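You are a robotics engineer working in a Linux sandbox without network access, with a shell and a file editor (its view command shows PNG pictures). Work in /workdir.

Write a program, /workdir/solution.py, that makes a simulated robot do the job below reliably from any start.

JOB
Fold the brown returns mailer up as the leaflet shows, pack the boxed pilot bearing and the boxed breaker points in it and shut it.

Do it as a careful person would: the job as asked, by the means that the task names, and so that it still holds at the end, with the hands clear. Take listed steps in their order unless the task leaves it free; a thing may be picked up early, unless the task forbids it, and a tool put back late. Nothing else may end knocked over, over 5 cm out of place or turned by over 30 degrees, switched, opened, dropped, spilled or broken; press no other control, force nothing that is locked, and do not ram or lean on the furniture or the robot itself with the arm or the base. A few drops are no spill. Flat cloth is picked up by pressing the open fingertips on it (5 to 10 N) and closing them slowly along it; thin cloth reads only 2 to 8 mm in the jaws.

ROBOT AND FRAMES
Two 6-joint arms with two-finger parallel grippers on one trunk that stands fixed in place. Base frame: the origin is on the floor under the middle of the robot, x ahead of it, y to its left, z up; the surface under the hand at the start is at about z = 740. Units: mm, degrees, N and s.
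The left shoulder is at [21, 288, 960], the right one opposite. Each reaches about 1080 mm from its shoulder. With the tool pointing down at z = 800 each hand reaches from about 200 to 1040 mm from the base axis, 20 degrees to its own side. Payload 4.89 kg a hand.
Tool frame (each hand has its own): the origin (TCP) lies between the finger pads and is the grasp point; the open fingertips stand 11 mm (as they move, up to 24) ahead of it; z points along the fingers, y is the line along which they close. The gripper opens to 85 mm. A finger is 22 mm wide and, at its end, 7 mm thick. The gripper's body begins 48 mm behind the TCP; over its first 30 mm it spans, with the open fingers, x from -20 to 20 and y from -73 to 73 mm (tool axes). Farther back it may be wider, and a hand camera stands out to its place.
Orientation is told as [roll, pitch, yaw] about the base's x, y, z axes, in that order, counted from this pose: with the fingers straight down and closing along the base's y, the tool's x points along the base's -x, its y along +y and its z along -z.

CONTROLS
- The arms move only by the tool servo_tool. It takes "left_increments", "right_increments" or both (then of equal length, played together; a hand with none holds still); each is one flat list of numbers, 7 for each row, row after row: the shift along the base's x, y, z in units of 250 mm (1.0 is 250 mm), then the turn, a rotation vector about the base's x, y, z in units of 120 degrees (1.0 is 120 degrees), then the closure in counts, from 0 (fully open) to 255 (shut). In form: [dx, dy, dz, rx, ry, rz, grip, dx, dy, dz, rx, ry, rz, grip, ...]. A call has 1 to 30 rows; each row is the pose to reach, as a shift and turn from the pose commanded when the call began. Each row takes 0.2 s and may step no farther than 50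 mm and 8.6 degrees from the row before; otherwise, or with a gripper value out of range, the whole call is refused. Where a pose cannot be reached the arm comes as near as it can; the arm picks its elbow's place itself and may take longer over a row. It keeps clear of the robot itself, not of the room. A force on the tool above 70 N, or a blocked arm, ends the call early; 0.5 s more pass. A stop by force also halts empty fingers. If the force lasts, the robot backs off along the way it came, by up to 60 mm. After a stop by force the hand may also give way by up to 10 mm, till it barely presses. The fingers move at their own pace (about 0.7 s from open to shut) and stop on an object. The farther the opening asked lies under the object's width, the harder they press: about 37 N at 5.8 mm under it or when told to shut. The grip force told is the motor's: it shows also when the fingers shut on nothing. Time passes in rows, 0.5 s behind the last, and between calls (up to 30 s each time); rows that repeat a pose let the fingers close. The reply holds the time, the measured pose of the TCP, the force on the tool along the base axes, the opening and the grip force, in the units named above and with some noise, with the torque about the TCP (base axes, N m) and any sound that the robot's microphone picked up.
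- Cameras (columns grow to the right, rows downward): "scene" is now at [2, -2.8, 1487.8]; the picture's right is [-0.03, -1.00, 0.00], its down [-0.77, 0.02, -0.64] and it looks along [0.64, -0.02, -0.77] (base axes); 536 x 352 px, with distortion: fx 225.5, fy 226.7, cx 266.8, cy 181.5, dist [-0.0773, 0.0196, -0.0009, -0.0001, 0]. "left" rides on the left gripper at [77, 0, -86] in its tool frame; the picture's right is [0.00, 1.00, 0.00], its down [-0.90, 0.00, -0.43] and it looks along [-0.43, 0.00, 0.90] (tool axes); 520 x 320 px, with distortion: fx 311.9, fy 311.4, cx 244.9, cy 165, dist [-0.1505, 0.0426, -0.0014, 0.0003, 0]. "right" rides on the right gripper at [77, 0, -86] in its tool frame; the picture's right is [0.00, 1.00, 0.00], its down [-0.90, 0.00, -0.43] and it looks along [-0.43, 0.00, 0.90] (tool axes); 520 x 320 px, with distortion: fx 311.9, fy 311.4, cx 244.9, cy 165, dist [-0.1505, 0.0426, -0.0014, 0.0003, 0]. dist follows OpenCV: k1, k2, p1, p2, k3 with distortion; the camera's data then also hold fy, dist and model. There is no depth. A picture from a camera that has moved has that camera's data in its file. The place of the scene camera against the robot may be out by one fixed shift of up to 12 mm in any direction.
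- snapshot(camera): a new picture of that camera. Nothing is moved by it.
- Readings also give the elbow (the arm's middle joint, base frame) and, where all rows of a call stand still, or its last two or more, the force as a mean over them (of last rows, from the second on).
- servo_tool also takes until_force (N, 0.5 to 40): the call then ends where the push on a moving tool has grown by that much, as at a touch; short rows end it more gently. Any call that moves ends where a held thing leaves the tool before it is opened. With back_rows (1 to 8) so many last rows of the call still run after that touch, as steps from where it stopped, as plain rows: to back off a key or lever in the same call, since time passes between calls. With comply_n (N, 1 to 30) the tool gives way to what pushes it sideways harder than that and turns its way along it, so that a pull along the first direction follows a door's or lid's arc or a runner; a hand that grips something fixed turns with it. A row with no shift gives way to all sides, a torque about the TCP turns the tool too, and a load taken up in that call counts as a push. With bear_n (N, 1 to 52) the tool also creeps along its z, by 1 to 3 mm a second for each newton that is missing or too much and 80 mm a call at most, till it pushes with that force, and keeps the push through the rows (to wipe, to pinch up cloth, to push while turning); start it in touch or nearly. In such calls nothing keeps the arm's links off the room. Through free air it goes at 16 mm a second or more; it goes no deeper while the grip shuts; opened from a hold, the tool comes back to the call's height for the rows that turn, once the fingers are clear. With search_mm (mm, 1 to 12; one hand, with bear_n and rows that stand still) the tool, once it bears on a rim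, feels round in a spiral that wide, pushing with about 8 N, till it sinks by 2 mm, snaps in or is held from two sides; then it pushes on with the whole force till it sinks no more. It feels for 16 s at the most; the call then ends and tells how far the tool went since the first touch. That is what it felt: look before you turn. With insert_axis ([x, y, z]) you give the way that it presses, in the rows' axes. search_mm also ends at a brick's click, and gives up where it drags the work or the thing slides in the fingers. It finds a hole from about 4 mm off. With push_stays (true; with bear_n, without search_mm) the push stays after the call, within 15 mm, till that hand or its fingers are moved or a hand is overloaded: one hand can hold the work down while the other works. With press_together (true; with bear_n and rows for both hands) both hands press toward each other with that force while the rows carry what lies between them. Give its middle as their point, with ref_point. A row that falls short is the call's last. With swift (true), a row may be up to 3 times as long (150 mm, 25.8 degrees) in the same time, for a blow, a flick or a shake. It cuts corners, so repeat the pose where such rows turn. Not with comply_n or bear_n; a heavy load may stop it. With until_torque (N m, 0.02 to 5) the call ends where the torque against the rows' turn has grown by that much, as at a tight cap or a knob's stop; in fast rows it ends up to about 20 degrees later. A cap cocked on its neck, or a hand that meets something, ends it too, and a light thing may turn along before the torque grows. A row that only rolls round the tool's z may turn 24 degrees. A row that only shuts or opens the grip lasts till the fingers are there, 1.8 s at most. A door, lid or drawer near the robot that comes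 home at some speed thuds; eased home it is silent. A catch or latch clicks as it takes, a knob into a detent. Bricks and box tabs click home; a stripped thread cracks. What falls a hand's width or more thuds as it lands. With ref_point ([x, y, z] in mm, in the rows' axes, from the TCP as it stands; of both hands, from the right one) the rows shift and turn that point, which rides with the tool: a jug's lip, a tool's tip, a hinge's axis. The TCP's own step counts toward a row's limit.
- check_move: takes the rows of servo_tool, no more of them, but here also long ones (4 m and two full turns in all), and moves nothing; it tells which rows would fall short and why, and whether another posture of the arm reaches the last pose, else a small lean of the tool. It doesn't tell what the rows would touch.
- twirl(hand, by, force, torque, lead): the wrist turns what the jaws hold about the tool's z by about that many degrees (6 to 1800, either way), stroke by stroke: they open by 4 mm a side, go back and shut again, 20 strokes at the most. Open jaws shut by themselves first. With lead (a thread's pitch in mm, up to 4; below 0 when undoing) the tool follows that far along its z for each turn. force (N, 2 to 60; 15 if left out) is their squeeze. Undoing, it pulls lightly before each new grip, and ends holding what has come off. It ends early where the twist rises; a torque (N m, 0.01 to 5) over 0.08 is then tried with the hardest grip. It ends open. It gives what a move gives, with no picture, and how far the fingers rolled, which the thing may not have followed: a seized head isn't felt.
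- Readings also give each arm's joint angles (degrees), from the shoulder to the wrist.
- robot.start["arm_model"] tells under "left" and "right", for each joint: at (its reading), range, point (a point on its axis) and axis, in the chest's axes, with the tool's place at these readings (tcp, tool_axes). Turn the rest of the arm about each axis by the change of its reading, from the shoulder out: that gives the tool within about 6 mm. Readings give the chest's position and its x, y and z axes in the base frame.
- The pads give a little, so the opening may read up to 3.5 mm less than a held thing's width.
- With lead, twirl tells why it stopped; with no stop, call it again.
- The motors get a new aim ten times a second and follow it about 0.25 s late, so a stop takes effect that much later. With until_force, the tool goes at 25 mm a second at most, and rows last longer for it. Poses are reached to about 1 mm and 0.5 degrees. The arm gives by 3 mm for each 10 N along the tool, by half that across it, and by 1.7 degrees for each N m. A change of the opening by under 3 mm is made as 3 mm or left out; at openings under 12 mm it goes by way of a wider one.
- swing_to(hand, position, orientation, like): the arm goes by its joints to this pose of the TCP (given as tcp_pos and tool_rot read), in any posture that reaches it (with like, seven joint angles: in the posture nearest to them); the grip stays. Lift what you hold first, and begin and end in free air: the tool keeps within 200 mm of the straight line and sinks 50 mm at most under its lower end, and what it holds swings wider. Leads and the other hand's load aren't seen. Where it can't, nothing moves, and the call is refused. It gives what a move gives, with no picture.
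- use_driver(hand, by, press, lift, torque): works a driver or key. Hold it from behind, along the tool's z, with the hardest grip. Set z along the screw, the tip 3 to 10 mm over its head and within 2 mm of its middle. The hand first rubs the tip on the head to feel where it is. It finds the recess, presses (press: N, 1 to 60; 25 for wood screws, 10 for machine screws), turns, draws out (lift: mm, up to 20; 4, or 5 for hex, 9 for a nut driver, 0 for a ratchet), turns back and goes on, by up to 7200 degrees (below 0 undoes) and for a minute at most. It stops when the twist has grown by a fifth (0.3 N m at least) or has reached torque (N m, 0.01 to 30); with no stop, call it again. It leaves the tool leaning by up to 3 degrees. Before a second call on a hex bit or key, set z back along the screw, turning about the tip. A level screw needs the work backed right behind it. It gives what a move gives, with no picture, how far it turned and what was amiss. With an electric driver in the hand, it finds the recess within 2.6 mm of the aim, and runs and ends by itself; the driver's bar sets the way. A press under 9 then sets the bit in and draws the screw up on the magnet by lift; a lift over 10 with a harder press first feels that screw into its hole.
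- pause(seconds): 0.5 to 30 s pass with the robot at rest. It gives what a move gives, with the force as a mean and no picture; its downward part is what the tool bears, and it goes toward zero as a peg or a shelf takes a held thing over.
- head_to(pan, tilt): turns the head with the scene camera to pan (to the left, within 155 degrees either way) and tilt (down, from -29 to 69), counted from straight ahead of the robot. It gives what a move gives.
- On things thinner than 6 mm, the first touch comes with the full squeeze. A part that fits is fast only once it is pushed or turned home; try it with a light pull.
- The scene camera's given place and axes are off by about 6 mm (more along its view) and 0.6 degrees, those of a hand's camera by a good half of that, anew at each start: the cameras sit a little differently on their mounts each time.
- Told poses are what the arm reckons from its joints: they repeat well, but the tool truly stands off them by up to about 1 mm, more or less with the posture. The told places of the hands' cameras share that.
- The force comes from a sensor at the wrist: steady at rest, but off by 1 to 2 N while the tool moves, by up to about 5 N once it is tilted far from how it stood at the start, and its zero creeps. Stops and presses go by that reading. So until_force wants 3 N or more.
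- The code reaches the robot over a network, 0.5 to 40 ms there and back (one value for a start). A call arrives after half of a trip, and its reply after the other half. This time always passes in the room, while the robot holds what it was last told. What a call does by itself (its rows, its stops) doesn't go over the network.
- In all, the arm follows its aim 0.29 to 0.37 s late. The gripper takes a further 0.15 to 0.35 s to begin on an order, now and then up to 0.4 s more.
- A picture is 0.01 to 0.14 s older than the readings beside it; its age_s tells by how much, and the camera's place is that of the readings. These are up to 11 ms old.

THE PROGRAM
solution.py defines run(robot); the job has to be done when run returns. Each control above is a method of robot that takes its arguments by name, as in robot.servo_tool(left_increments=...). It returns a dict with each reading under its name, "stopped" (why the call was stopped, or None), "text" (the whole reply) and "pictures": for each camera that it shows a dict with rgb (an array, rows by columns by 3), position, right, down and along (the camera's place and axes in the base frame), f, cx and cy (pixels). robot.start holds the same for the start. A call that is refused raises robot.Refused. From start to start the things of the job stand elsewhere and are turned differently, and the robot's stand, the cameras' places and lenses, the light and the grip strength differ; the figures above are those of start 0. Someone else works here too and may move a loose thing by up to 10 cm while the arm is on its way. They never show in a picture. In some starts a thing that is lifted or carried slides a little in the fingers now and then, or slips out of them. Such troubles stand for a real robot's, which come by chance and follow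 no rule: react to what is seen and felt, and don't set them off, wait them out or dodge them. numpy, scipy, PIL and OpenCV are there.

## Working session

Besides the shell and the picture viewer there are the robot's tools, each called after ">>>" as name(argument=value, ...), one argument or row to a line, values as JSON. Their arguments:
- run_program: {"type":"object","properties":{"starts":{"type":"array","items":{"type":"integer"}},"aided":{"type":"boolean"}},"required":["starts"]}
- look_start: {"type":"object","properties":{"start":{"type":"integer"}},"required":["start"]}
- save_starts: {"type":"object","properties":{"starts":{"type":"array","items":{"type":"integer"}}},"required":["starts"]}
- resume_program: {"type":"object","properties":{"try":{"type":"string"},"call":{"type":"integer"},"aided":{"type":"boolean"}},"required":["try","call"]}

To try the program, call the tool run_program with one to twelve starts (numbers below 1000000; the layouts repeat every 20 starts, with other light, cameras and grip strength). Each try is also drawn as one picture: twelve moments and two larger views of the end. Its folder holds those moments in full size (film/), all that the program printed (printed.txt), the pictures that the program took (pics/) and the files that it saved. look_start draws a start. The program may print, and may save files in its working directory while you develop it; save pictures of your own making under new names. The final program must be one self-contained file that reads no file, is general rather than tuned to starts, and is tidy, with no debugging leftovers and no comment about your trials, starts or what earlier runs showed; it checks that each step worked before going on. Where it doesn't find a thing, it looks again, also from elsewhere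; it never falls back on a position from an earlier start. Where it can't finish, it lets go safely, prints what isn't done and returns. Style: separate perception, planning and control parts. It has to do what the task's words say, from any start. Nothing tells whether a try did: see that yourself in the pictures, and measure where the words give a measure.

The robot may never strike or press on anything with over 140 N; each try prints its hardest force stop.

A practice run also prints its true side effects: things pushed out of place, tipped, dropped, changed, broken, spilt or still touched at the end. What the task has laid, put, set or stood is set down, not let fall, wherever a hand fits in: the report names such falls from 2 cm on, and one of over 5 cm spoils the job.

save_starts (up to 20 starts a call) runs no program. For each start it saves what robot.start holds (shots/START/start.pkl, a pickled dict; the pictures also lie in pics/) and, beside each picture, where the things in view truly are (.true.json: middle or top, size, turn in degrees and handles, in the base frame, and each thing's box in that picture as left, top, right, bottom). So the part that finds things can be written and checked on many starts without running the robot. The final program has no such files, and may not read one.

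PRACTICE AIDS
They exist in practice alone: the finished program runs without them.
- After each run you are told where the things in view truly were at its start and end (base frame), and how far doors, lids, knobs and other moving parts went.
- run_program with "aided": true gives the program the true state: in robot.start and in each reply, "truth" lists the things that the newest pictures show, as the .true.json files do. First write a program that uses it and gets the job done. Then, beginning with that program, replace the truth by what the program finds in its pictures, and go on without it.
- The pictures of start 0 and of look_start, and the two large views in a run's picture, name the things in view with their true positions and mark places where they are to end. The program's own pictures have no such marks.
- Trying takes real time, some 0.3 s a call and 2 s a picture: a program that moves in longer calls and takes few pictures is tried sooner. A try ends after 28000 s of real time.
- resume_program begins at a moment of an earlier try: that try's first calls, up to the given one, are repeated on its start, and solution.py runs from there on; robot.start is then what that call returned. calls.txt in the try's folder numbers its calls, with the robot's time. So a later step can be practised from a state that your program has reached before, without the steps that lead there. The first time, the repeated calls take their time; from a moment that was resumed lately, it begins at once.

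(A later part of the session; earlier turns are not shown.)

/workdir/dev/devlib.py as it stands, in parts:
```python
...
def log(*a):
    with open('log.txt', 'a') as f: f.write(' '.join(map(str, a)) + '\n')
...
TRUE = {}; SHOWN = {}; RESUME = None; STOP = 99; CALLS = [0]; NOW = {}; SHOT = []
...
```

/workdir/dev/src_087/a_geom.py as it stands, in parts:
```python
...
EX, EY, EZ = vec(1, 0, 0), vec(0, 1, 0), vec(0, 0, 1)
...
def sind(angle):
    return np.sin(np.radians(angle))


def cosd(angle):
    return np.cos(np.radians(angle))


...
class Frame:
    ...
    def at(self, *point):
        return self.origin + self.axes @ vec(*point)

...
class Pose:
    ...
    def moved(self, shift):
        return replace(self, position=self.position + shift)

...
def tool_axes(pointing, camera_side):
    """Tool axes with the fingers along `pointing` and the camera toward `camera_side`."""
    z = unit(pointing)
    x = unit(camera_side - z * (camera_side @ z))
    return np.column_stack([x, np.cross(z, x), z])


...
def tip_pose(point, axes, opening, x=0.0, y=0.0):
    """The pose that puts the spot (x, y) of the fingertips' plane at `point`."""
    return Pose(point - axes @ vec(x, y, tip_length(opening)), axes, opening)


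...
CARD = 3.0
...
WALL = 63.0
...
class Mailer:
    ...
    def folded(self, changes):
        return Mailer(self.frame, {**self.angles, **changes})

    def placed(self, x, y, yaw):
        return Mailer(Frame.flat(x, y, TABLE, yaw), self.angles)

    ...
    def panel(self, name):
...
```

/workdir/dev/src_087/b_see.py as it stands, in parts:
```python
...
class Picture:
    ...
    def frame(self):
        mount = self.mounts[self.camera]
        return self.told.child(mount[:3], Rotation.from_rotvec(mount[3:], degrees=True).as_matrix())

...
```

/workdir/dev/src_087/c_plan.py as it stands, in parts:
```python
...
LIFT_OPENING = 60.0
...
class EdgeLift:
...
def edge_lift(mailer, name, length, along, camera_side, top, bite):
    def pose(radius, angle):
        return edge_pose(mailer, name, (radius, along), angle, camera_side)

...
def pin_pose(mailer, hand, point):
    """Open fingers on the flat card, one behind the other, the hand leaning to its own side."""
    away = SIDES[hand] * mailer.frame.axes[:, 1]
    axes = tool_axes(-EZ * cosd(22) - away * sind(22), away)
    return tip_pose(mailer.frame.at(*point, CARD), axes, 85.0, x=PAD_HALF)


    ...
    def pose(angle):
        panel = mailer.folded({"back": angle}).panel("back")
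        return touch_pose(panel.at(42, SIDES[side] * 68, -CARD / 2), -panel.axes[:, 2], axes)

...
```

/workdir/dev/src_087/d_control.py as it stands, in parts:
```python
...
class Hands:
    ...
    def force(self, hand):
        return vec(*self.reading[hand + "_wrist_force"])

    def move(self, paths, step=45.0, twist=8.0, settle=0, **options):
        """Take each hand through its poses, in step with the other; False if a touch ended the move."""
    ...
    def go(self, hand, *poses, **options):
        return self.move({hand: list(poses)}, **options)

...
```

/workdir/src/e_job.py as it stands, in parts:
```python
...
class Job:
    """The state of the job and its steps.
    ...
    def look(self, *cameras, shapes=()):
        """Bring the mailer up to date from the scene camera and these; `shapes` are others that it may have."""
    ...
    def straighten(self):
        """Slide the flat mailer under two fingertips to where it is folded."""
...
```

View /workdir/runs/088_start247/film.png

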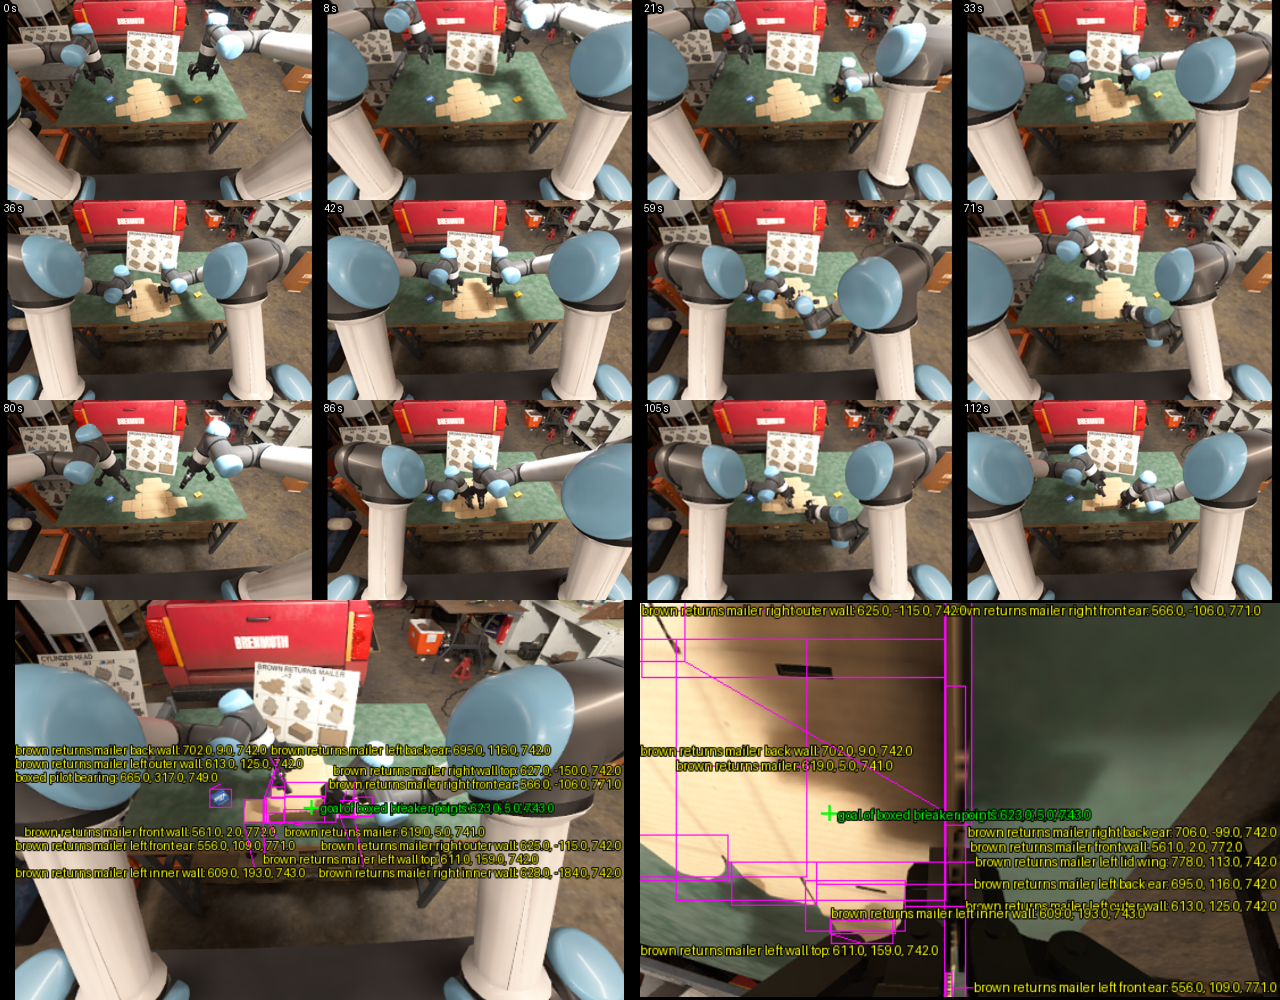

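```bash
cd /workdir && cat > dev/bites.py <<'EOF'
import glob, re, sys
rows=[]
for f in sorted(glob.glob('runs/*/log.txt')):
    n=int(f.split('/')[1][:3])
    if n<int(sys.argv[1]): continue
    L=open(f).read().split('\n'); step=''; bites=[]; seen=''
    for i,l in enumerate(L):
        if l.startswith('=='): step=l
        if l.strip().startswith('seen'): seen=l; bites=[]
        if l.strip().startswith('bite'): bites.append(l)
        if l.strip().startswith('lifted') and bites:
            m=lambda s:re.search(r'L\[(.*?)\] w(\S+) R\[(.*?)\] w(\S+)',s).groups()
            pos=lambda s:(re.search(r'\| (\d+) (-?\d+)',s) or [0,'?','?'])
            b=m(bites[-1]); e=m(l)
            front='front' in step
            fe=[int(v) for v in (e[2] if front else e[0]).split(',')]
            ok=abs(fe[0])+abs(fe[1])>4
            err=re.search(r'err (\S+ \S+ \S+)',seen)
            print(f.split('/')[1].ljust(16),'front' if front else 'ear  ','ok  ' if ok else 'SLIP',[x.split()[1] for x in bites],'L',b[0],'R',b[2],b[3],'| end',e[0],e[2],'| x',pos(bites[0])[1],pos(bites[-1])[1],pos(l)[1],err and err[1])
            bites=[]
EOF
python3 dev/bites.py 45 | grep front; python3 dev/bites.py 45 | grep -c "ear  "; python3 dev/bites.py 45 | grep "ear   SLIP"; grep -c "front wall was missed" runs/0{79,83,87}*/printed.txt | grep -v ":0"
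```

```text
050_start10      front ok   ['t60'] L -2,1,28 R -12,0,2 62.4 | end 5,-1,26 -12,3,1 | x 666 666 667 -1.1 -1.3 +0.3
050_start9       front ok   ['t45'] L -1,0,30 R -10,0,2 61.2 | end 8,-3,27 -16,-4,5 | x 611 611 611 -1.0 -0.2 -0.2
054_start101     front ok   ['t72'] L -6,3,31 R -10,-2,4 61.5 | end 0,2,29 -11,-2,2 | x 564 564 565 -0.4 -1.8 +0.3
054_start102     front SLIP ['t85'] L -8,3,34 R -7,0,3 61.2 | end -6,3,35 2,1,0 | x 560 560 560 -2.4 -0.2 +0.5
054_start102     front SLIP ['t122'] L -8,2,35 R -8,-2,3 61.2 | end -6,2,35 1,1,1 | x 561 561 561 -2.6 -0.6 -0.3
054_start102     front SLIP ['t159'] L -8,2,35 R -8,-1,2 60.8 | end -6,2,35 2,0,0 | x 561 561 562 -3.0 -0.8 -0.2
054_start102     front SLIP ['t195'] L -8,0,34 R -6,-1,3 61.5 | end -7,0,34 2,1,0 | x 562 562 563 -3.1 -0.9 -0.1
056_start102     front ok   ['0.5', '0.5', '0.5'] L -3,2,31 R -11,-1,4 62.0 | end 4,0,31 -11,-1,1 | x 561 561 562 -0.5 -0.1 -0.3
056_start104     front ok   ['-0.1', '-0.1', '-0.1'] L -2,1,30 R -14,-3,5 62.4 | end 5,1,29 -14,-2,0 | x 558 558 560 +0.6 -0.1 +0.6
056_start105     front ok   ['-0.4', '-0.4', '-0.4'] L -3,1,31 R -13,-2,3 62.9 | end 6,-1,28 -15,-2,-2 | x 626 626 628 -1.0 +2.1 +0.6
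056_start106     front ok   ['4.6', '0.4', '0.4'] L -1,-1,32 R -12,-1,1 62.3 | end 6,-3,30 -12,0,0 | x 562 564 564 -2.5 -2.9 -1.0
056_start107     front ok   ['1.3', '1.3', '1.3'] L -1,2,30 R -11,-2,1 62.4 | end 6,1,28 -16,-2,8 | x 610 610 610 +0.1 -0.5 +0.2
058_start103     front ok   ['0.1'] L -3,2,31 R -11,-3,2 61.7 | end 1,0,30 -10,-1,-1 | x 609 609 610 -0.1 -0.6 -0.1
058_start108     front ok   ['3.9', '0.8'] L 0,1,30 R -13,-1,3 63.6 | end 7,0,29 -12,0,-2 | x 572 574 575 +0.5 +2.2 +0.2
058_start111     front ok   ['3.4', '2.3', '0.8'] L -2,2,28 R -12,-4,2 63.1 | end 6,0,26 -10,-4,1 | x 615 617 618 -1.0 -0.7 -0.7
058_start112     front ok   ['0.6'] L -2,2,30 R -10,-1,2 61.9 | end 2,1,30 -11,0,2 | x 615 615 615 -1.3 -1.0 -0.9
058_start113     front ok   ['-0.0'] L -2,0,30 R -12,1,1 61.6 | end 4,-1,30 -14,4,1 | x 562 562 563 +0.3 +0.0 +0.3
058_start114     front ok   ['-0.4'] L -2,0,32 R -12,0,2 62.1 | end 3,-1,32 -11,3,1 | x 555 555 556 +0.8 +0.1 -0.1
061_start117     front SLIP ['9.1', '8.3', '9.1'] L -4,1,29 R -3,0,5 61.5 | end -4,1,29 1,-1,-1 | x 616 616 616 -0.3 +0.4 +0.0
061_start117     front ok   ['4.7', '3.3', '1.4'] L 1,1,27 R -12,-1,0 62.8 | end 13,-2,25 -17,-4,5 | x 618 622 622 -0.8 -0.0 +0.1
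061_start118     front ok   ['0.4'] L -2,2,31 R -11,-3,2 62.9 | end 5,1,29 -13,-5,2 | x 566 566 568 +0.6 +1.3 +0.2
061_start119     front ok   ['1.3'] L -1,0,32 R -13,0,4 63.9 | end 4,-1,30 -10,1,3 | x 562 562 563 +1.5 +0.4 -0.4
061_start120     front ok   ['-0.5'] L 0,3,30 R -12,-1,2 62.0 | end 5,0,29 -13,-3,-2 | x 566 566 568 +0.2 +0.3 +0.3
061_start129     front ok   ['0.4'] L -2,0,31 R -13,-1,3 62.1 | end 4,-2,30 -12,-1,0 | x 609 609 610 +0.0 -0.5 -0.1
061_start130     front ok   ['0.4'] L -3,1,26 R -11,0,3 62.1 | end 0,0,26 -9,0,1 | x 662 662 663 +0.3 -1.4 -0.2
070_start140     front ok   ['0.7'] L -2,2,29 R -12,-2,3 62.4 | end 4,1,27 -12,0,-2 | x 566 566 567 -0.2 -0.5 +0.4
070_start141     front ok   ['1.3'] L -4,3,31 R -10,-2,2 61.6 | end 4,1,29 -10,0,-1 | x 569 569 570 -0.9 -1.5 +0.0
070_start142     front ok   ['0.7'] L -2,0,32 R -12,-1,2 63.2 | end 6,-2,30 -13,2,1 | x 557 557 559 +1.3 +1.1 +0.3
070_start143     front SLIP ['1.6', '-0.3'] L -3,2,31 R -11,-2,2 61.6 | end -2,2,31 0,0,-2 | x 611 612 612 -2.0 -1.6 -0.5
070_start143     front ok   ['3.0', '2.9', '0.3'] L -1,3,31 R -13,-4,2 62.4 | end 8,1,28 -15,0,-4 | x 612 615 616 -1.8 -1.5 -0.2
070_start144     front ok   ['0.3'] L -1,0,33 R -12,-1,2 62.4 | end 2,0,32 -8,-4,0 | x 562 562 562 -0.6 -0.5 -0.0
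070_start145     front ok   ['0.0'] L -3,1,30 R -11,0,2 61.9 | end 1,0,29 -9,0,-3 | x 612 612 613 -0.3 -1.1 -0.0
070_start146     front ok   ['-1.6', '1.7', '-1.4'] L -2,2,34 R -12,-2,2 62.3 | end 6,0,31 -14,-2,0 | x 562 562 563 +0.3 +1.1 +0.4
070_start147     front ok   ['1.6', '0.4'] L -1,1,30 R -11,-2,0 63.4 | end 8,0,27 -14,-3,0 | x 614 615 615 +0.2 +0.8 +0.4
071_start148     front ok   ['1.4'] L -2,1,30 R -11,0,1 62.0 | end 3,0,28 -13,0,-2 | x 569 569 570 +1.0 -0.8 +0.2
071_start149     front ok   ['0.5'] L -2,1,30 R -12,0,2 62.4 | end 3,0,29 -11,3,-1 | x 613 613 613 +0.4 -1.9 -0.4
071_start150     front ok   ['0.8'] L -1,2,28 R -12,-3,4 61.6 | end 9,-1,26 -16,-2,0 | x 667 667 668 +1.6 +1.1 -0.0
071_start151     front ok   ['1.4'] L -2,1,30 R -11,-4,1 61.9 | end 5,0,27 -11,-1,5 | x 609 609 610 -0.0 -0.9 -0.7
071_start152     front ok   ['3.3', '1.1'] L 0,2,26 R -11,-3,2 62.8 | end 8,1,26 -11,-1,0 | x 617 619 620 -0.8 -1.2 -0.3
071_start153     front SLIP ['1.5'] L -2,0,29 R -11,0,3 62.8 | end -3,0,31 0,-1,0 | x 563 563 565 +0.8 -0.6 -0.0
071_start153     front ok   ['5.7', '3.6', '4.2'] L 0,2,26 R -11,-3,3 62.4 | end 16,-2,25 -17,-2,0 | x 566 572 573 +0.8 -0.2 -0.5
071_start154     front ok   ['0.8'] L -2,2,31 R -11,-2,2 61.9 | end 3,0,30 -11,2,0 | x 562 562 563 -0.8 +0.3 -0.6
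071_start155     front ok   ['3.6', '0.3'] L -2,2,30 R -13,-3,3 62.4 | end 6,0,28 -12,-1,0 | x 611 612 613 +1.2 -0.9 -0.2
071_start156     front ok   ['2.7', '1.2'] L -1,2,31 R -12,-2,1 62.8 | end 6,0,30 -13,-2,-4 | x 559 560 561 +0.4 -0.3 -0.1
071_start157     front ok   ['2.8', '2.9', '1.8'] L 2,2,26 R -11,-3,3 62.1 | end 12,0,23 -20,-3,11 | x 612 615 617 -1.0 +1.2 -0.3
071_start158     front ok   ['3.1', '1.4'] L -1,1,30 R -12,-5,4 62.3 | end 4,1,29 -11,1,-2 | x 563 564 565 -1.1 -0.0 -0.7
071_start159     front ok   ['0.7'] L -2,3,33 R -11,-2,1 62.1 | end 3,1,31 -10,-4,-1 | x 563 563 563 -0.8 -1.2 -0.1
078_start160     front ok   ['3.0', '0.2'] L -2,1,31 R -13,-2,3 63.2 | end 4,1,28 -16,-2,0 | x 566 566 568 -0.4 +0.7 -0.1
078_start161     front ok   ['2.9', '2.4', '-0.2'] L 0,2,32 R -14,-5,1 63.6 | end 5,2,30 -13,0,-3 | x 569 571 571 -0.2 -1.1 -0.9
078_start162     front ok   ['2.0', '0.4'] L -2,1,31 R -13,-1,3 62.3 | end 7,-2,29 -17,0,-1 | x 560 561 562 +0.2 -0.8 +0.5
078_start163     front ok   ['3.5', '1.0', '1.2'] L -2,1,28 R -12,-3,2 62.4 | end 10,0,27 -16,-2,0 | x 617 619 621 -0.3 -0.4 +0.3
080_start200     front ok   ['1.8', '0.8', '0.8'] L -3,1,33 R -13,-1,2 62.8 | end 4,1,30 -13,-3,-2 | x 566 566 568 -0.1 +0.1 +0.6
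081_start11      front ok   ['1.5', '0.9', '0.7'] L -2,2,29 R -12,-4,1 62.9 | end 6,1,27 -15,-3,0 | x 615 616 617 +0.1 -0.1 -0.1
081_start200     front ok   ['2.8', '-0.8'] L -3,2,32 R -13,0,2 63.2 | end 3,1,30 -12,-4,0 | x 566 566 567 -0.3 +0.4 -0.2
082_start172     front SLIP ['2.7', '0.8', '0.2'] L -1,0,29 R -12,-4,2 62.9 | end -1,1,30 -1,-1,2 | x 616 617 618 -0.2 +0.1 +0.3
082_start172     front ok   ['4.3', '2.9', '2.8'] L 0,2,28 R -12,-4,1 62.6 | end 16,-1,27 -18,-3,1 | x 618 623 624 +0.7 +0.7 +0.0
082_start173     front ok   ['0.5', '-0.1'] L -2,2,32 R -14,-2,5 62.3 | end 8,0,30 -17,0,2 | x 562 563 564 +0.6 +0.8 +0.8
082_start174     front SLIP ['2.7', '0.6', '0.8'] L -2,2,31 R -12,-2,2 62.4 | end -1,2,31 1,0,2 | x 557 558 560 -0.7 -1.0 -1.2
082_start174     front ok   ['3.5', '1.0', '0.9'] L -1,2,32 R -12,-1,2 62.4 | end 7,-1,30 -12,-1,2 | x 560 562 564 -0.3 -1.2 -0.5
082_start175     front ok   ['2.3', '1.7', '1.2'] L -1,2,29 R -11,-1,2 61.5 | end 7,0,26 -13,-4,-3 | x 611 612 614 -0.4 -0.4 -0.1
082_start176     front ok   ['0.8', '-0.1'] L -3,4,31 R -12,-1,3 62.6 | end 4,2,29 -13,-1,6 | x 556 556 557 -0.3 -1.3 -0.5
082_start177     front ok   ['2.5', '1.6', '0.1'] L -3,2,29 R -12,-3,2 62.4 | end 5,1,29 -16,-4,-5 | x 614 616 617 -0.4 -0.8 -0.6
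084_start235     front ok   ['2.7', '0.5'] L -2,3,31 R -13,-3,3 61.5 | end 4,1,29 -10,-4,1 | x 610 611 612 +0.3 -1.8 -0.0
088_start247     front SLIP ['4.3', '1.5', '-0.3'] L -1,2,30 R -14,-4,3 61.6 | end 0,2,31 -1,0,1 | x 612 615 616 -2.1 -1.7 -0.4
088_start247     front ok   ['4.1', '1.0', '1.2'] L -1,2,31 R -13,-4,3 61.2 | end 6,1,28 -13,1,-3 | x 616 618 620 -2.3 -1.4 -0.6
57
047_start0       ear   SLIP ['t125'] L 4,11,2 R -4,-8,8 3.2 | end 1,2,2 -2,-5,6 | x 541 541 542 +0.2 +0.9 -0.2
048_start0       ear   SLIP ['t125'] L 4,10,3 R -2,-7,6 3.2 | end 1,2,3 -3,-5,8 | x 541 541 541 +0.2 +1.0 -0.2
049_start0       ear   SLIP ['t125'] L 4,10,2 R -3,-8,8 3.2 | end 1,2,2 -3,-6,8 | x 541 541 541 +0.2 +0.9 -0.2
050_start10      ear   SLIP ['t87'] L 4,9,1 R -5,-6,6 3.2 | end 1,2,2 -4,-4,7 | x 572 572 572 -0.4 -0.7 -0.3
050_start9       ear   SLIP ['t71'] L 4,9,0 R -5,-9,12 3.2 | end 3,-1,2 -5,-5,11 | x 541 541 541 -1.4 +0.2 -0.1
056_start102     ear   SLIP ['-1.5', '1.9', '-1.3'] L 5,11,3 R -5,-8,9 3.2 | end 0,3,2 -4,-5,8 | x 539 539 539 -1.1 -0.1 +0.6
056_start104     ear   SLIP ['-1.2', '-1.2', '-1.2'] L 5,10,2 R -4,-8,8 3.1 | end 1,2,-1 -2,-3,6 | x 540 540 541 -1.9 -0.4 +0.6
056_start105     ear   SLIP ['1.7', '0.9', '0.9'] L 3,8,0 R 0,-5,6 3.2 | end -1,2,3 -1,-5,7 | x 543 543 543 -1.1 +1.7 -0.1
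056_start106     ear   SLIP ['1.1', '1.1', '1.1'] L 4,8,0 R -1,-4,11 3.1 | end 2,-1,1 -1,-5,11 | x 543 543 543 +0.9 +2.9 -1.1
056_start107     ear   SLIP ['-0.4', '-0.4', '-0.4'] L 5,10,1 R -5,-7,3 3.2 | end 2,2,4 -4,-4,4 | x 539 539 540 -2.1 -1.7 +0.4
058_start103     ear   SLIP ['-1.9', '0.8'] L 5,8,0 R -6,-9,10 3.1 | end 0,2,2 -5,-7,9 | x 539 539 540 +0.0 +0.2 +0.1
058_start108     ear   SLIP ['-0.2'] L 3,9,0 R -2,-6,10 3.3 | end 2,1,3 -2,-6,10 | x 543 543 543 -0.8 +0.3 -0.1
058_start111     ear   SLIP ['1.0'] L 3,8,0 R -1,-6,9 3.6 | end 0,1,1 -1,-6,9 | x 543 543 543 +0.6 +1.1 -0.5
058_start113     ear   SLIP ['-0.1'] L 3,9,0 R -3,-4,6 3.2 | end 0,1,3 -3,-4,6 | x 540 540 540 -1.6 +0.9 +0.2
058_start114     ear   SLIP ['-0.1'] L 4,10,0 R -3,-7,9 3.2 | end 1,0,3 -2,-4,8 | x 540 540 540 -1.8 -0.1 -0.1
061_start117     ear   SLIP ['0.8'] L 2,8,0 R 0,-4,12 3.6 | end 1,2,2 0,-4,11 | x 545 545 546 -1.1 +0.4 -0.2
061_start119     ear   SLIP ['-0.0'] L 3,8,1 R -3,-7,8 3.1 | end 2,0,0 -2,-5,8 | x 541 541 542 +0.8 -1.0 -0.3
061_start129     ear   SLIP ['-1.2'] L 5,11,2 R -4,-6,6 3.2 | end 2,0,1 -2,-4,6 | x 539 539 540 -1.4 -1.0 +0.1
061_start130     ear   SLIP ['-1.1'] L 5,11,1 R -4,-6,9 3.2 | end 2,2,1 -3,-5,9 | x 569 569 569 +0.8 -0.0 -0.1
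070_start140     ear   SLIP ['-0.8'] L 5,10,0 R -2,-6,8 3.2 | end 1,3,2 -1,-5,8 | x 541 541 542 -0.5 -0.4 +0.1
070_start142     ear   SLIP ['-0.6'] L 5,10,1 R -4,-7,8 3.2 | end 1,0,4 -3,-5,7 | x 540 540 540 -1.4 -0.8 +0.3
070_start145     ear   SLIP ['-0.7'] L 4,10,0 R -3,-7,8 3.1 | end 1,2,4 -3,-6,8 | x 541 541 541 -0.1 +0.9 -0.7
070_start146     ear   SLIP ['0.5'] L 3,9,2 R -3,-6,8 2.8 | end 1,3,2 -2,-5,6 | x 540 540 540 -1.4 +0.7 +0.5
070_start147     ear   SLIP ['0.3'] L 3,9,1 R -1,-8,7 3.2 | end 2,2,4 -1,-8,8 | x 541 541 541 -1.8 +0.9 -0.0
071_start148     ear   SLIP ['-0.7'] L 5,10,0 R -5,-10,7 3.1 | end 0,3,0 -2,-5,4 | x 539 539 540 -0.3 -0.1 +0.1
071_start149     ear   SLIP ['-1.6', '0.0'] L 5,9,3 R -4,-6,7 3.2 | end 2,2,1 -2,-4,7 | x 540 540 541 -1.4 -0.7 -0.6
071_start151     ear   SLIP ['1.5'] L 4,8,1 R -1,-5,8 3.1 | end 1,2,3 -1,-6,8 | x 540 540 541 -0.2 +1.8 -0.1
071_start153     ear   SLIP ['-1.3'] L 4,10,1 R 2,-5,16 3.6 | end 0,1,4 2,-4,15 | x 545 545 545 -1.7 -0.4 -0.3
071_start154     ear   SLIP ['0.7'] L 3,10,2 R -3,-6,9 3.2 | end 2,1,1 -3,-5,10 | x 541 541 541 -0.7 +2.3 -0.2
071_start155     ear   SLIP ['-0.4'] L 4,10,0 R -2,-6,9 3.3 | end 2,2,4 -3,-7,10 | x 541 541 541 +1.4 -0.4 +0.2
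071_start156     ear   SLIP ['1.4'] L 3,8,0 R -3,-5,7 3.1 | end 2,1,2 -3,-5,8 | x 542 542 542 -1.1 +0.5 -0.1
071_start158     ear   SLIP ['0.5'] L 5,8,0 R -3,-5,8 3.2 | end 2,0,4 -4,-6,9 | x 541 541 541 +1.0 +1.2 -0.4
071_start159     ear   SLIP ['0.1'] L 4,10,1 R -4,-7,6 3.2 | end -1,3,3 -3,-6,5 | x 540 540 540 +1.1 +1.0 -0.3
078_start160     ear   SLIP ['1.2', '0.8', '0.3'] L 3,9,1 R -1,-4,9 3.2 | end 1,2,3 -2,-4,9 | x 542 542 542 -1.7 +1.3 -0.5
078_start161     ear   SLIP ['1.8', '0.2'] L 3,10,2 R -2,-4,7 3.1 | end 2,2,3 -2,-4,6 | x 541 541 541 +0.4 +0.8 -0.5
078_start162     ear   SLIP ['-2.1'] L 5,11,0 R -3,-8,10 3.2 | end 0,0,4 -2,-5,9 | x 541 541 542 -1.9 -1.0 +0.1
078_start163     ear   SLIP ['1.3', '0.8', '0.0'] L 4,9,1 R -3,-7,10 3.2 | end 0,1,2 -3,-7,11 | x 543 542 542 +0.1 +1.8 +0.0
081_start11      ear   SLIP ['1.0', '0.2'] L 4,9,1 R -4,-8,8 3.1 | end 0,1,1 -4,-7,8 | x 543 542 543 -2.4 -0.1 +0.1
082_start172     ear   SLIP ['-2.5', '0.8', '0.9'] L 3,8,1 R -1,-5,15 3.7 | end 2,1,3 -1,-6,14 | x 545 545 545 -1.3 -1.4 -0.1
082_start174     ear   SLIP ['-0.8'] L 4,10,1 R -3,-6,9 3.3 | end 2,2,3 -3,-7,9 | x 543 543 543 +0.6 +0.7 -0.9
082_start175     ear   SLIP ['0.5'] L 4,9,0 R -4,-6,10 3.1 | end 0,3,0 -4,-6,10 | x 542 542 542 -0.4 +1.3 -0.4
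082_start177     ear   SLIP ['0.0'] L 2,10,1 R -3,-9,11 3.2 | end 0,0,3 -3,-8,9 | x 543 543 543 +0.4 -0.1 +0.1
084_start235     ear   SLIP ['-1.9'] L 5,11,2 R -3,-7,9 3.3 | end 1,3,2 -3,-7,9 | x 540 540 541 +0.2 -0.2 -0.2
runs/087_start247/printed.txt:3
```

```bash
cd /workdir && cat src/d_*.py | sed -n 1,230p; sed -n 1,112p src/c_plan.py
```

```text
from a_geom import *  # dev
# ======================================================================================
# Control: the two hands
# ======================================================================================


class Trouble(Exception):
    """A step did not go as planned."""


def expect(condition, complaint):
    if not condition:
        raise Trouble(complaint)


def rotation_between(a, b):
    """The turn from one pose to another, in degrees; the wrist cannot swing the camera round the far side."""
    short = Rotation.from_matrix(b.axes @ a.axes.T).as_rotvec(degrees=True)
    angle = np.linalg.norm(short)
    if angle > 130 and (turn(short, angle / 2) @ a.axes)[0, 0] > 0:
        return short * (1 - 360 / angle)
    return short


def blend(a, b, share):
    return Pose(
        a.position + (b.position - a.position) * share,
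        Rotation.from_rotvec(rotation_between(a, b) * share, degrees=True).as_matrix() @ a.axes,
        a.opening + (b.opening - a.opening) * share,
    )


def strides(a, b, step, twist):
    """How many strides of `step` millimetres and `twist` degrees it takes from one pose to another."""
    return max(np.linalg.norm(b.position - a.position) / step, np.linalg.norm(rotation_between(a, b)) / twist)


class Hands:
    """Plays tool paths.  `pose` is where each hand is meant to be, `aim` what the robot was last told."""

    ROWS_PER_CALL = 30

    def __init__(self, robot):
        self.robot = robot
        self.reading = robot.start
        self.pose = {hand: self.measured(hand) for hand in SIDES}
        self.aim = dict(self.pose)
        self.aim_in_doubt = set()
        self.clicks = 0

    def measured(self, hand):
        axes = Rotation.from_euler("xyz", self.reading[hand + "_tool_rot"], degrees=True).as_matrix() @ TOOL_DOWN
        return Pose(vec(*self.reading[hand + "_tcp_pos"]), axes, min(85.0, self.width(hand)))

    def width(self, hand):
        return float(self.reading[hand + "_grip_width"])

    def force(self, hand):
        return vec(*self.reading[hand + "_wrist_force"])

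    def move(self, paths, step=45.0, twist=8.0, settle=0, **options):
        """Take each hand through its poses, in step with the other; False if a touch ended the move."""
        rows = self._rows(paths, step, twist)
        rows += rows[-1:] * settle
        interruptions = 0
        while rows:
            batch = list(takewhile(self._short_turn, rows[: self.ROWS_PER_CALL]))
            stopped = self._play(batch, options)
            if not stopped:
                rows = rows[len(batch) :]
            elif "left the tool" in stopped and interruptions < 4:
                # Flaps that spring about between the jaws count as lost; real losses show in the checks.
                interruptions += 1
                done = int(re.search(r"row (\d+)", stopped).group(1)) - 1
                rest = rows[max(done, 0) :]
                rows = self._rows({hand: [row[hand] for row in rest] for hand in paths}, step, twist)
            elif "until_force" in options and "force" in stopped:
                return False
            else:
                raise Trouble(f"a move was cut short ({stopped})")
        return True

    def _rows(self, paths, step, twist):
        rows, last = [], {hand: self.pose[hand] for hand in paths}
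        for index in range(max(len(path) for path in paths.values())):
            goal = {hand: path[min(index, len(path) - 1)] for hand, path in paths.items()}
            count = int(np.ceil(max(1, *[strides(last[hand], goal[hand], step, twist) for hand in paths])))
            rows += [{h: blend(last[h], goal[h], (k + 1) / count) for h in paths} for k in range(count)]
            last = goal
        return rows

    def _play(self, rows, options):
        moving, rested = list(rows[0]), len(rows) > 1 and rows[-1] is rows[-2]
        held = {hand: self.pose[hand] for hand in SIDES if hand not in moving and self.aim[hand] is not self.pose[hand]}
        rows = [{**held, **row} for row in rows]
        increments = {hand + "_increments": self._increments(hand, [row[hand] for row in rows]) for hand in rows[0]}
        self.reading = self.robot.servo_tool(**increments, **options)
        self.pose.update(rows[-1])
        self.aim.update(rows[-1])
        self.clicks += "click" in str(self.reading.get("heard"))
        stopped = self.reading["stopped"]
        astray = any(np.linalg.norm(self.measured(hand).position - self.pose[hand].position) > 24 for hand in moving)
        short = astray or "out of reach" in self.reading["text"]
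        if stopped or short: log("  !!", stopped if stopped and ("left the tool" in stopped or "as was asked" in stopped) else self.reading["text"][:900])  # dev
        else: lag(self)  # dev
        heard(self.reading)  # dev
        if stopped or short:
            self._read_aim(SIDES if stopped else moving)
            self.pose.update({hand: self.aim[hand] for hand in moving})
            self.aim_in_doubt.update(moving if "until_force" in options else ())
        elif rested:
            # After a touch a hand may stand off its aim; that shows only once it rests in free air.
            at_ease = {hand for hand in self.aim_in_doubt if np.linalg.norm(self.force(hand)) < 3}
            self._read_aim(at_ease)
            self.aim_in_doubt -= at_ease
        return stopped or ("out of reach" if short else None)

    def _read_aim(self, hands):
        self.aim.update({hand: self.measured(hand).opened(self.pose[hand].opening) for hand in hands})

    def _short_turn(self, row):
        return all(np.linalg.norm(rotation_between(self.aim[hand], pose)) < 170 for hand, pose in row.items())

    def _increments(self, hand, poses):
        start, numbers = self.aim[hand], []
        for pose in poses:
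            rotation = Rotation.from_matrix(pose.axes @ start.axes.T).as_rotvec(degrees=True)
            closure = int(round(np.clip(255 * (1 - pose.opening / 85.0), 0, 255)))
            numbers += [*map(float, (pose.position - start.position) / 250), *map(float, rotation / 120), closure]
        return numbers

    def go(self, hand, *poses, **options):
        return self.move({hand: list(poses)}, **options)

    def jaws(self, opening, *hands):
        self.move({hand: [self.pose[hand].opened(opening)] for hand in hands}, settle=1)

    def wait(self, seconds):
        """Hold still: a crease takes its set with time."""
        self.reading = self.robot.pause(seconds=seconds)

    def feel(self, hand, pose, force):
        """Go slowly toward a pose until the hand meets something; True if it got there."""
        return self.go(hand, pose, step=5.0, until_force=force)

    def enter(self, hand, pose):
        """Go to a pose among things, through what should be free air."""
        expect(self.feel(hand, pose, 7.0), "something was in the way")
from a_geom import *  # dev
# ======================================================================================
# Planning: tool paths from the mailer's geometry
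# ======================================================================================

SHUT = 0.0
PAD_HALF = 11.0
PAD_THICK = 7.0
LIFT_OPENING = 60.0
ITEM_TIP_HEIGHT = 5.5
CAMERA_PLACE = vec(77, 0, -86)
CAMERA_TILT = 25.5
FRONT_CORNER, REAR_CORNER = 125.0, 62.0


def view_pose(target, out, tilt, distance):
    """The open hand with its camera `distance` from the target, `tilt` off the vertical toward `out`."""
    axes = tool_axes(-EZ * cosd(tilt - CAMERA_TILT) - out * sind(tilt - CAMERA_TILT), out)
    return Pose(target + distance * (EZ * cosd(tilt) + out * sind(tilt)) - axes @ CAMERA_PLACE, axes, 85.0)


def survey_poses(mailer, hand):
    """Two views of the flat mailer, a quarter turn apart, from which a camera's mount can be told."""
    middle, out = mailer.frame.at(70, 0, 0), SIDES[hand] * EY
    return view_pose(middle + 140 * out, -EX, 25, 340), view_pose(middle * [1, 0.5, 1] + 40 * out, out, 33, 470)


def peek_pose(mailer, hand):
    """Looking into the open box from above."""
    return view_pose(mailer.frame.at(0, 0, 20), mailer.frame.axes @ vec(-cosd(30), SIDES[hand] * sind(30), 0), 12, 350)


def watch_pose(mailer, hand, bearing=FRONT_CORNER):
    """Clear of the mailer in any state, and looking at it from a corner on the hand's own side."""
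    out = mailer.frame.axes @ vec(cosd(bearing), SIDES[hand] * sind(bearing), 0)
    return view_pose(mailer.frame.at(10, SIDES[hand] * 15, 40), out, 42, 400)


# --------------------------------------------------------------------------------------
# Room on the table
# --------------------------------------------------------------------------------------


def stations(table):
    """How far ahead the mailer is to lie while flat, while its back wall is raised, and from then on."""
    flat = min(table.back - 285, max(560, table.front + 135))
    return flat, min(flat, max(540, table.front + 45)), max(570, table.front + 70)


def drag_path(mailer, x):
    """Places that take the flat mailer to the middle and turn it straight where it is farthest from the leaflet."""
    (x0, y0, _), yaw = mailer.frame.origin, mailer.frame.yaw
    shares = np.linspace(0, 1, 13)[1:]
    legs = [(ramp(s, 0, 0.6), ramp(s, 0.3, 1)) if x < x0 else (ramp(s, 0.3, 1), ramp(s, 0, 0.6)) for s in shares]
    return [mailer.placed(x0 + (x - x0) * shift, y0 * (1 - shift), yaw * (1 - swing)) for shift, swing in legs]


def work_area(mailer, table):
    """For each grid cell, its distance from all that the mailer and the low hands will sweep over."""
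    flat, near, work = stations(table)
    places = [mailer, *drag_path(mailer, flat), mailer.placed(near, 0, 0)]
    shapes = [m.panel(name).place(slab) for m in places for name, slab in SLABS.items()]
    for x, size in ((work, (90, 740, 1)), (work + 50, (400, 480, 1))):
        shapes.append(Box(Frame.flat(x, 0, TABLE, 0), size).corners)
    free = np.ones(GRID.shape[:2], np.uint8)
    for corners in shapes:
        cv2.fillConvexPoly(free, cv2.convexHull(grid_cell(corners)[:, ::-1].astype(np.int32)), 0)
    return ndimage.distance_transform_edt(free) * CELL


def parking_spot(box, area, table, others):
    """The nearest free spot on the part's own side that lies well outside the work area."""
    good = (area > 60) & (table.room > 70) & (GRID[..., 0] < 800) & (GRID[..., 1] * box.frame.origin[1] > 0)
    for other in others:
        good &= np.linalg.norm(GRID - other.frame.origin, axis=-1) > 110
    spots = GRID[good]
    return spots[np.linalg.norm(spots - box.frame.origin, axis=1).argmin()] if len(spots) else None


# --------------------------------------------------------------------------------------
# Poses on the mailer
# --------------------------------------------------------------------------------------


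def drag_pose(mailer, hand, height):
    """The shut fingertips flat over the hand's own side flap."""
    s = SIDES[hand]
    return tip_pose(mailer.frame.at(0, s * 122, CARD + height), tool_axes(-EZ, s * mailer.frame.axes[:, 1]), SHUT)


def drag_stroke(mailer, x):
    """The first stretch of the drag path, and the longer one for the fingertips, which creep on the card."""

    def place(m):
        return vec(*m.frame.origin[:2], m.frame.yaw)

    stretch = [m for m in drag_path(mailer, x) if m.frame.near(mailer.frame, 110, 32)]
    return stretch[-1], [mailer.placed(*place(mailer) + 1.2 * (place(m) - place(mailer))) for m in stretch]


def grip_pose(panel, point, slant, opening, camera_side):
    """Jaws astride a panel with the fingertips at `point` of it (once they are shut).

    The fingers come from the panel's free edge, slanted toward its +y by `slant`;
    the camera lies on the side of the panel's y that `camera_side` (+1 or -1) gives.
    """
    outward = panel.axes @ vec(cosd(slant), sind(slant), 0)
    across = panel.axes @ vec(-sind(slant), cosd(slant), 0)
    axes = tool_axes(-outward, camera_side * across)
    return tip_pose(panel.at(*point, 0), axes, SHUT).opened(opening)
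```

```bash
cd /workdir && cat dev/build.py dev/ed.py
```

```text
import sys, glob, re, base64, pickle
# usage: build.py final | build.py dev [stop=K] [resume=RUN:K] [extra.py]
mode = sys.argv[1]; out = []
for f in sorted(glob.glob('/workdir/src/*.py')):
    t = ''.join(l for l in open(f) if not re.match(r'from [a-z]_\w+ import', l))
    if mode == 'final': t = ''.join(l for l in t.splitlines(True) if not l.rstrip().endswith('# dev'))
    out.append(t.strip('\n') + '\n')
if mode != 'final':
    out.append(open('/workdir/dev/devlib.py').read())
    for a in sys.argv[2:]:
        if a.startswith('stop='): out.append('STOP = %s\n' % a[5:])
        elif a.startswith('resume='):
            r, k = a[7:].split(':'); d = glob.glob('/workdir/runs/%s' % (r if '_' in r else r + '_*'))[0]; b = open('%s/state%02d.pkl' % (d, int(k)), 'rb').read()
            out.append('RESUME = %r\nEyes.__init__ = lambda s, r, h: vars(s).update(robot=r, hands=h, mounts={})\n' % base64.b64encode(b)); print(d, 'call', pickle.loads(b)['calls'])
        else: out.append(open(a).read())
open('/workdir/solution.py', 'w').write('\n\n'.join(out))
compile(open('/workdir/solution.py').read(), 'solution.py', 'exec')
B,C,D,J,A='src/b_see.py','src/c_plan.py','src/d_control.py','src/e_job.py','src/a_geom.py'
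def sub(p,a,b):
    p='/workdir/'+p; t=open(p).read(); assert t.count(a)==1,(p,t.count(a),a); open(p,'w').write(t.replace(a,b))
def span(p,a,b,new):
    p='/workdir/'+p; t=open(p).read(); i=t.index(a); j=t.index(b,i+1); open(p,'w').write(t[:i]+new+t[j:])
```

```bash
cd /workdir && cat > dev/x_lift.py <<'EOF'
LEAN = [0.5, 4.0]
def edge_pose(mailer, name, point, angle, camera_side):
    outward, along, up = mailer.folded({name: 0.0}).panel(name).axes.T
    lean = LEAN[1] + LEAN[0] * angle
    axes = tool_axes(-up * cosd(lean) - outward * sind(lean), camera_side * along)
    far = np.sign(axes[:, 1] @ outward) * LIFT_OPENING / 2
    return tip_pose(mailer.folded({name: angle}).panel(name).at(*point, -CARD / 2), axes, LIFT_OPENING, y=far)
def true_mailer(J):
    t = TRUE['@brown returns mailer']
    return J.mailer.placed(*t['centre'][:2], t['yaw'] + 90)
def trial(J, slope, lean0, back, push):
    H = J.hands; LEAN[:] = slope, lean0
    m = true_mailer(J); pin = pin_pose(m, 'left', (5, 20)); fwd = m.frame.axes[:, 0]
    lift = edge_lift(m, 'front', WALL, 30, 1, 15, 8)
    H.move({'left': [pin.moved(8 * EZ)], 'right': [lift.beside.moved(20 * EZ)]})
    H.move({'left': [pin.moved(-15 * EZ - back * fwd)], 'right': [lift.beside]}, step=8, settle=2)
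    idle = H.force('right'); l0 = H.force('left'); x0 = TRUE['@brown returns mailer']['centre'][0]
    deeper = (push - 13) / 1.6
    for _ in range(4):
        H.go('right', lift.bite.moved(-deeper * lift.outward), step=5, settle=2)
        got = (H.force('right') - idle) @ lift.outward
        if abs(got - push) < 0.8: break
        last = deeper; deeper += (push - got) / 1.8
    else: deeper = last
    fz = H.force('right')[2]
    H.go('right', *[p.moved(-deeper * lift.outward) for p in lift.lift], step=9)
    log('T slope %.1f lean0 %d back %d push %d got %.1f fz %.0f | angle %.1f end %s left %s -> %s creep %.1f' % (slope, lean0, back, push, got, fz, TRUE['front'], H.force('right').round(0), l0.round(0), H.force('left').round(0), TRUE['@brown returns mailer']['centre'][0] - x0))
    p = H.pose['right']
    H.move({'right': [p.moved(18 * lift.outward), p.moved(18 * lift.outward + 12 * EZ)], 'left': [pin.moved(-15 * EZ - back * fwd), pin.moved(8 * EZ)]}, step=9)
def raise_front(J):
    J.straighten(); H = J.hands
    pin = pin_pose(J.mailer, 'left', (5, 20))
    H.move({'left': [pin.moved(60 * EZ), pin.moved(8 * EZ)], 'right': [edge_lift(J.mailer, 'front', WALL, 30, 1, 15, 8).beside.moved(110 * EZ)]})
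    J.look('right')
    for push in (6, 8, 11):
        for slope, lean0, back in ((0.5, 4, 0), (1.0, 4, 0), (0.5, 4, 5), (1.0, 4, 5), (1.0, 10, 5), (0.5, 10, 5)):
            trial(J, slope, lean0, back, push)
Job.raise_front = raise_front
EOF
python3 dev/build.py dev stop=3 dev/x_lift.py
```

```text
(no output)
```

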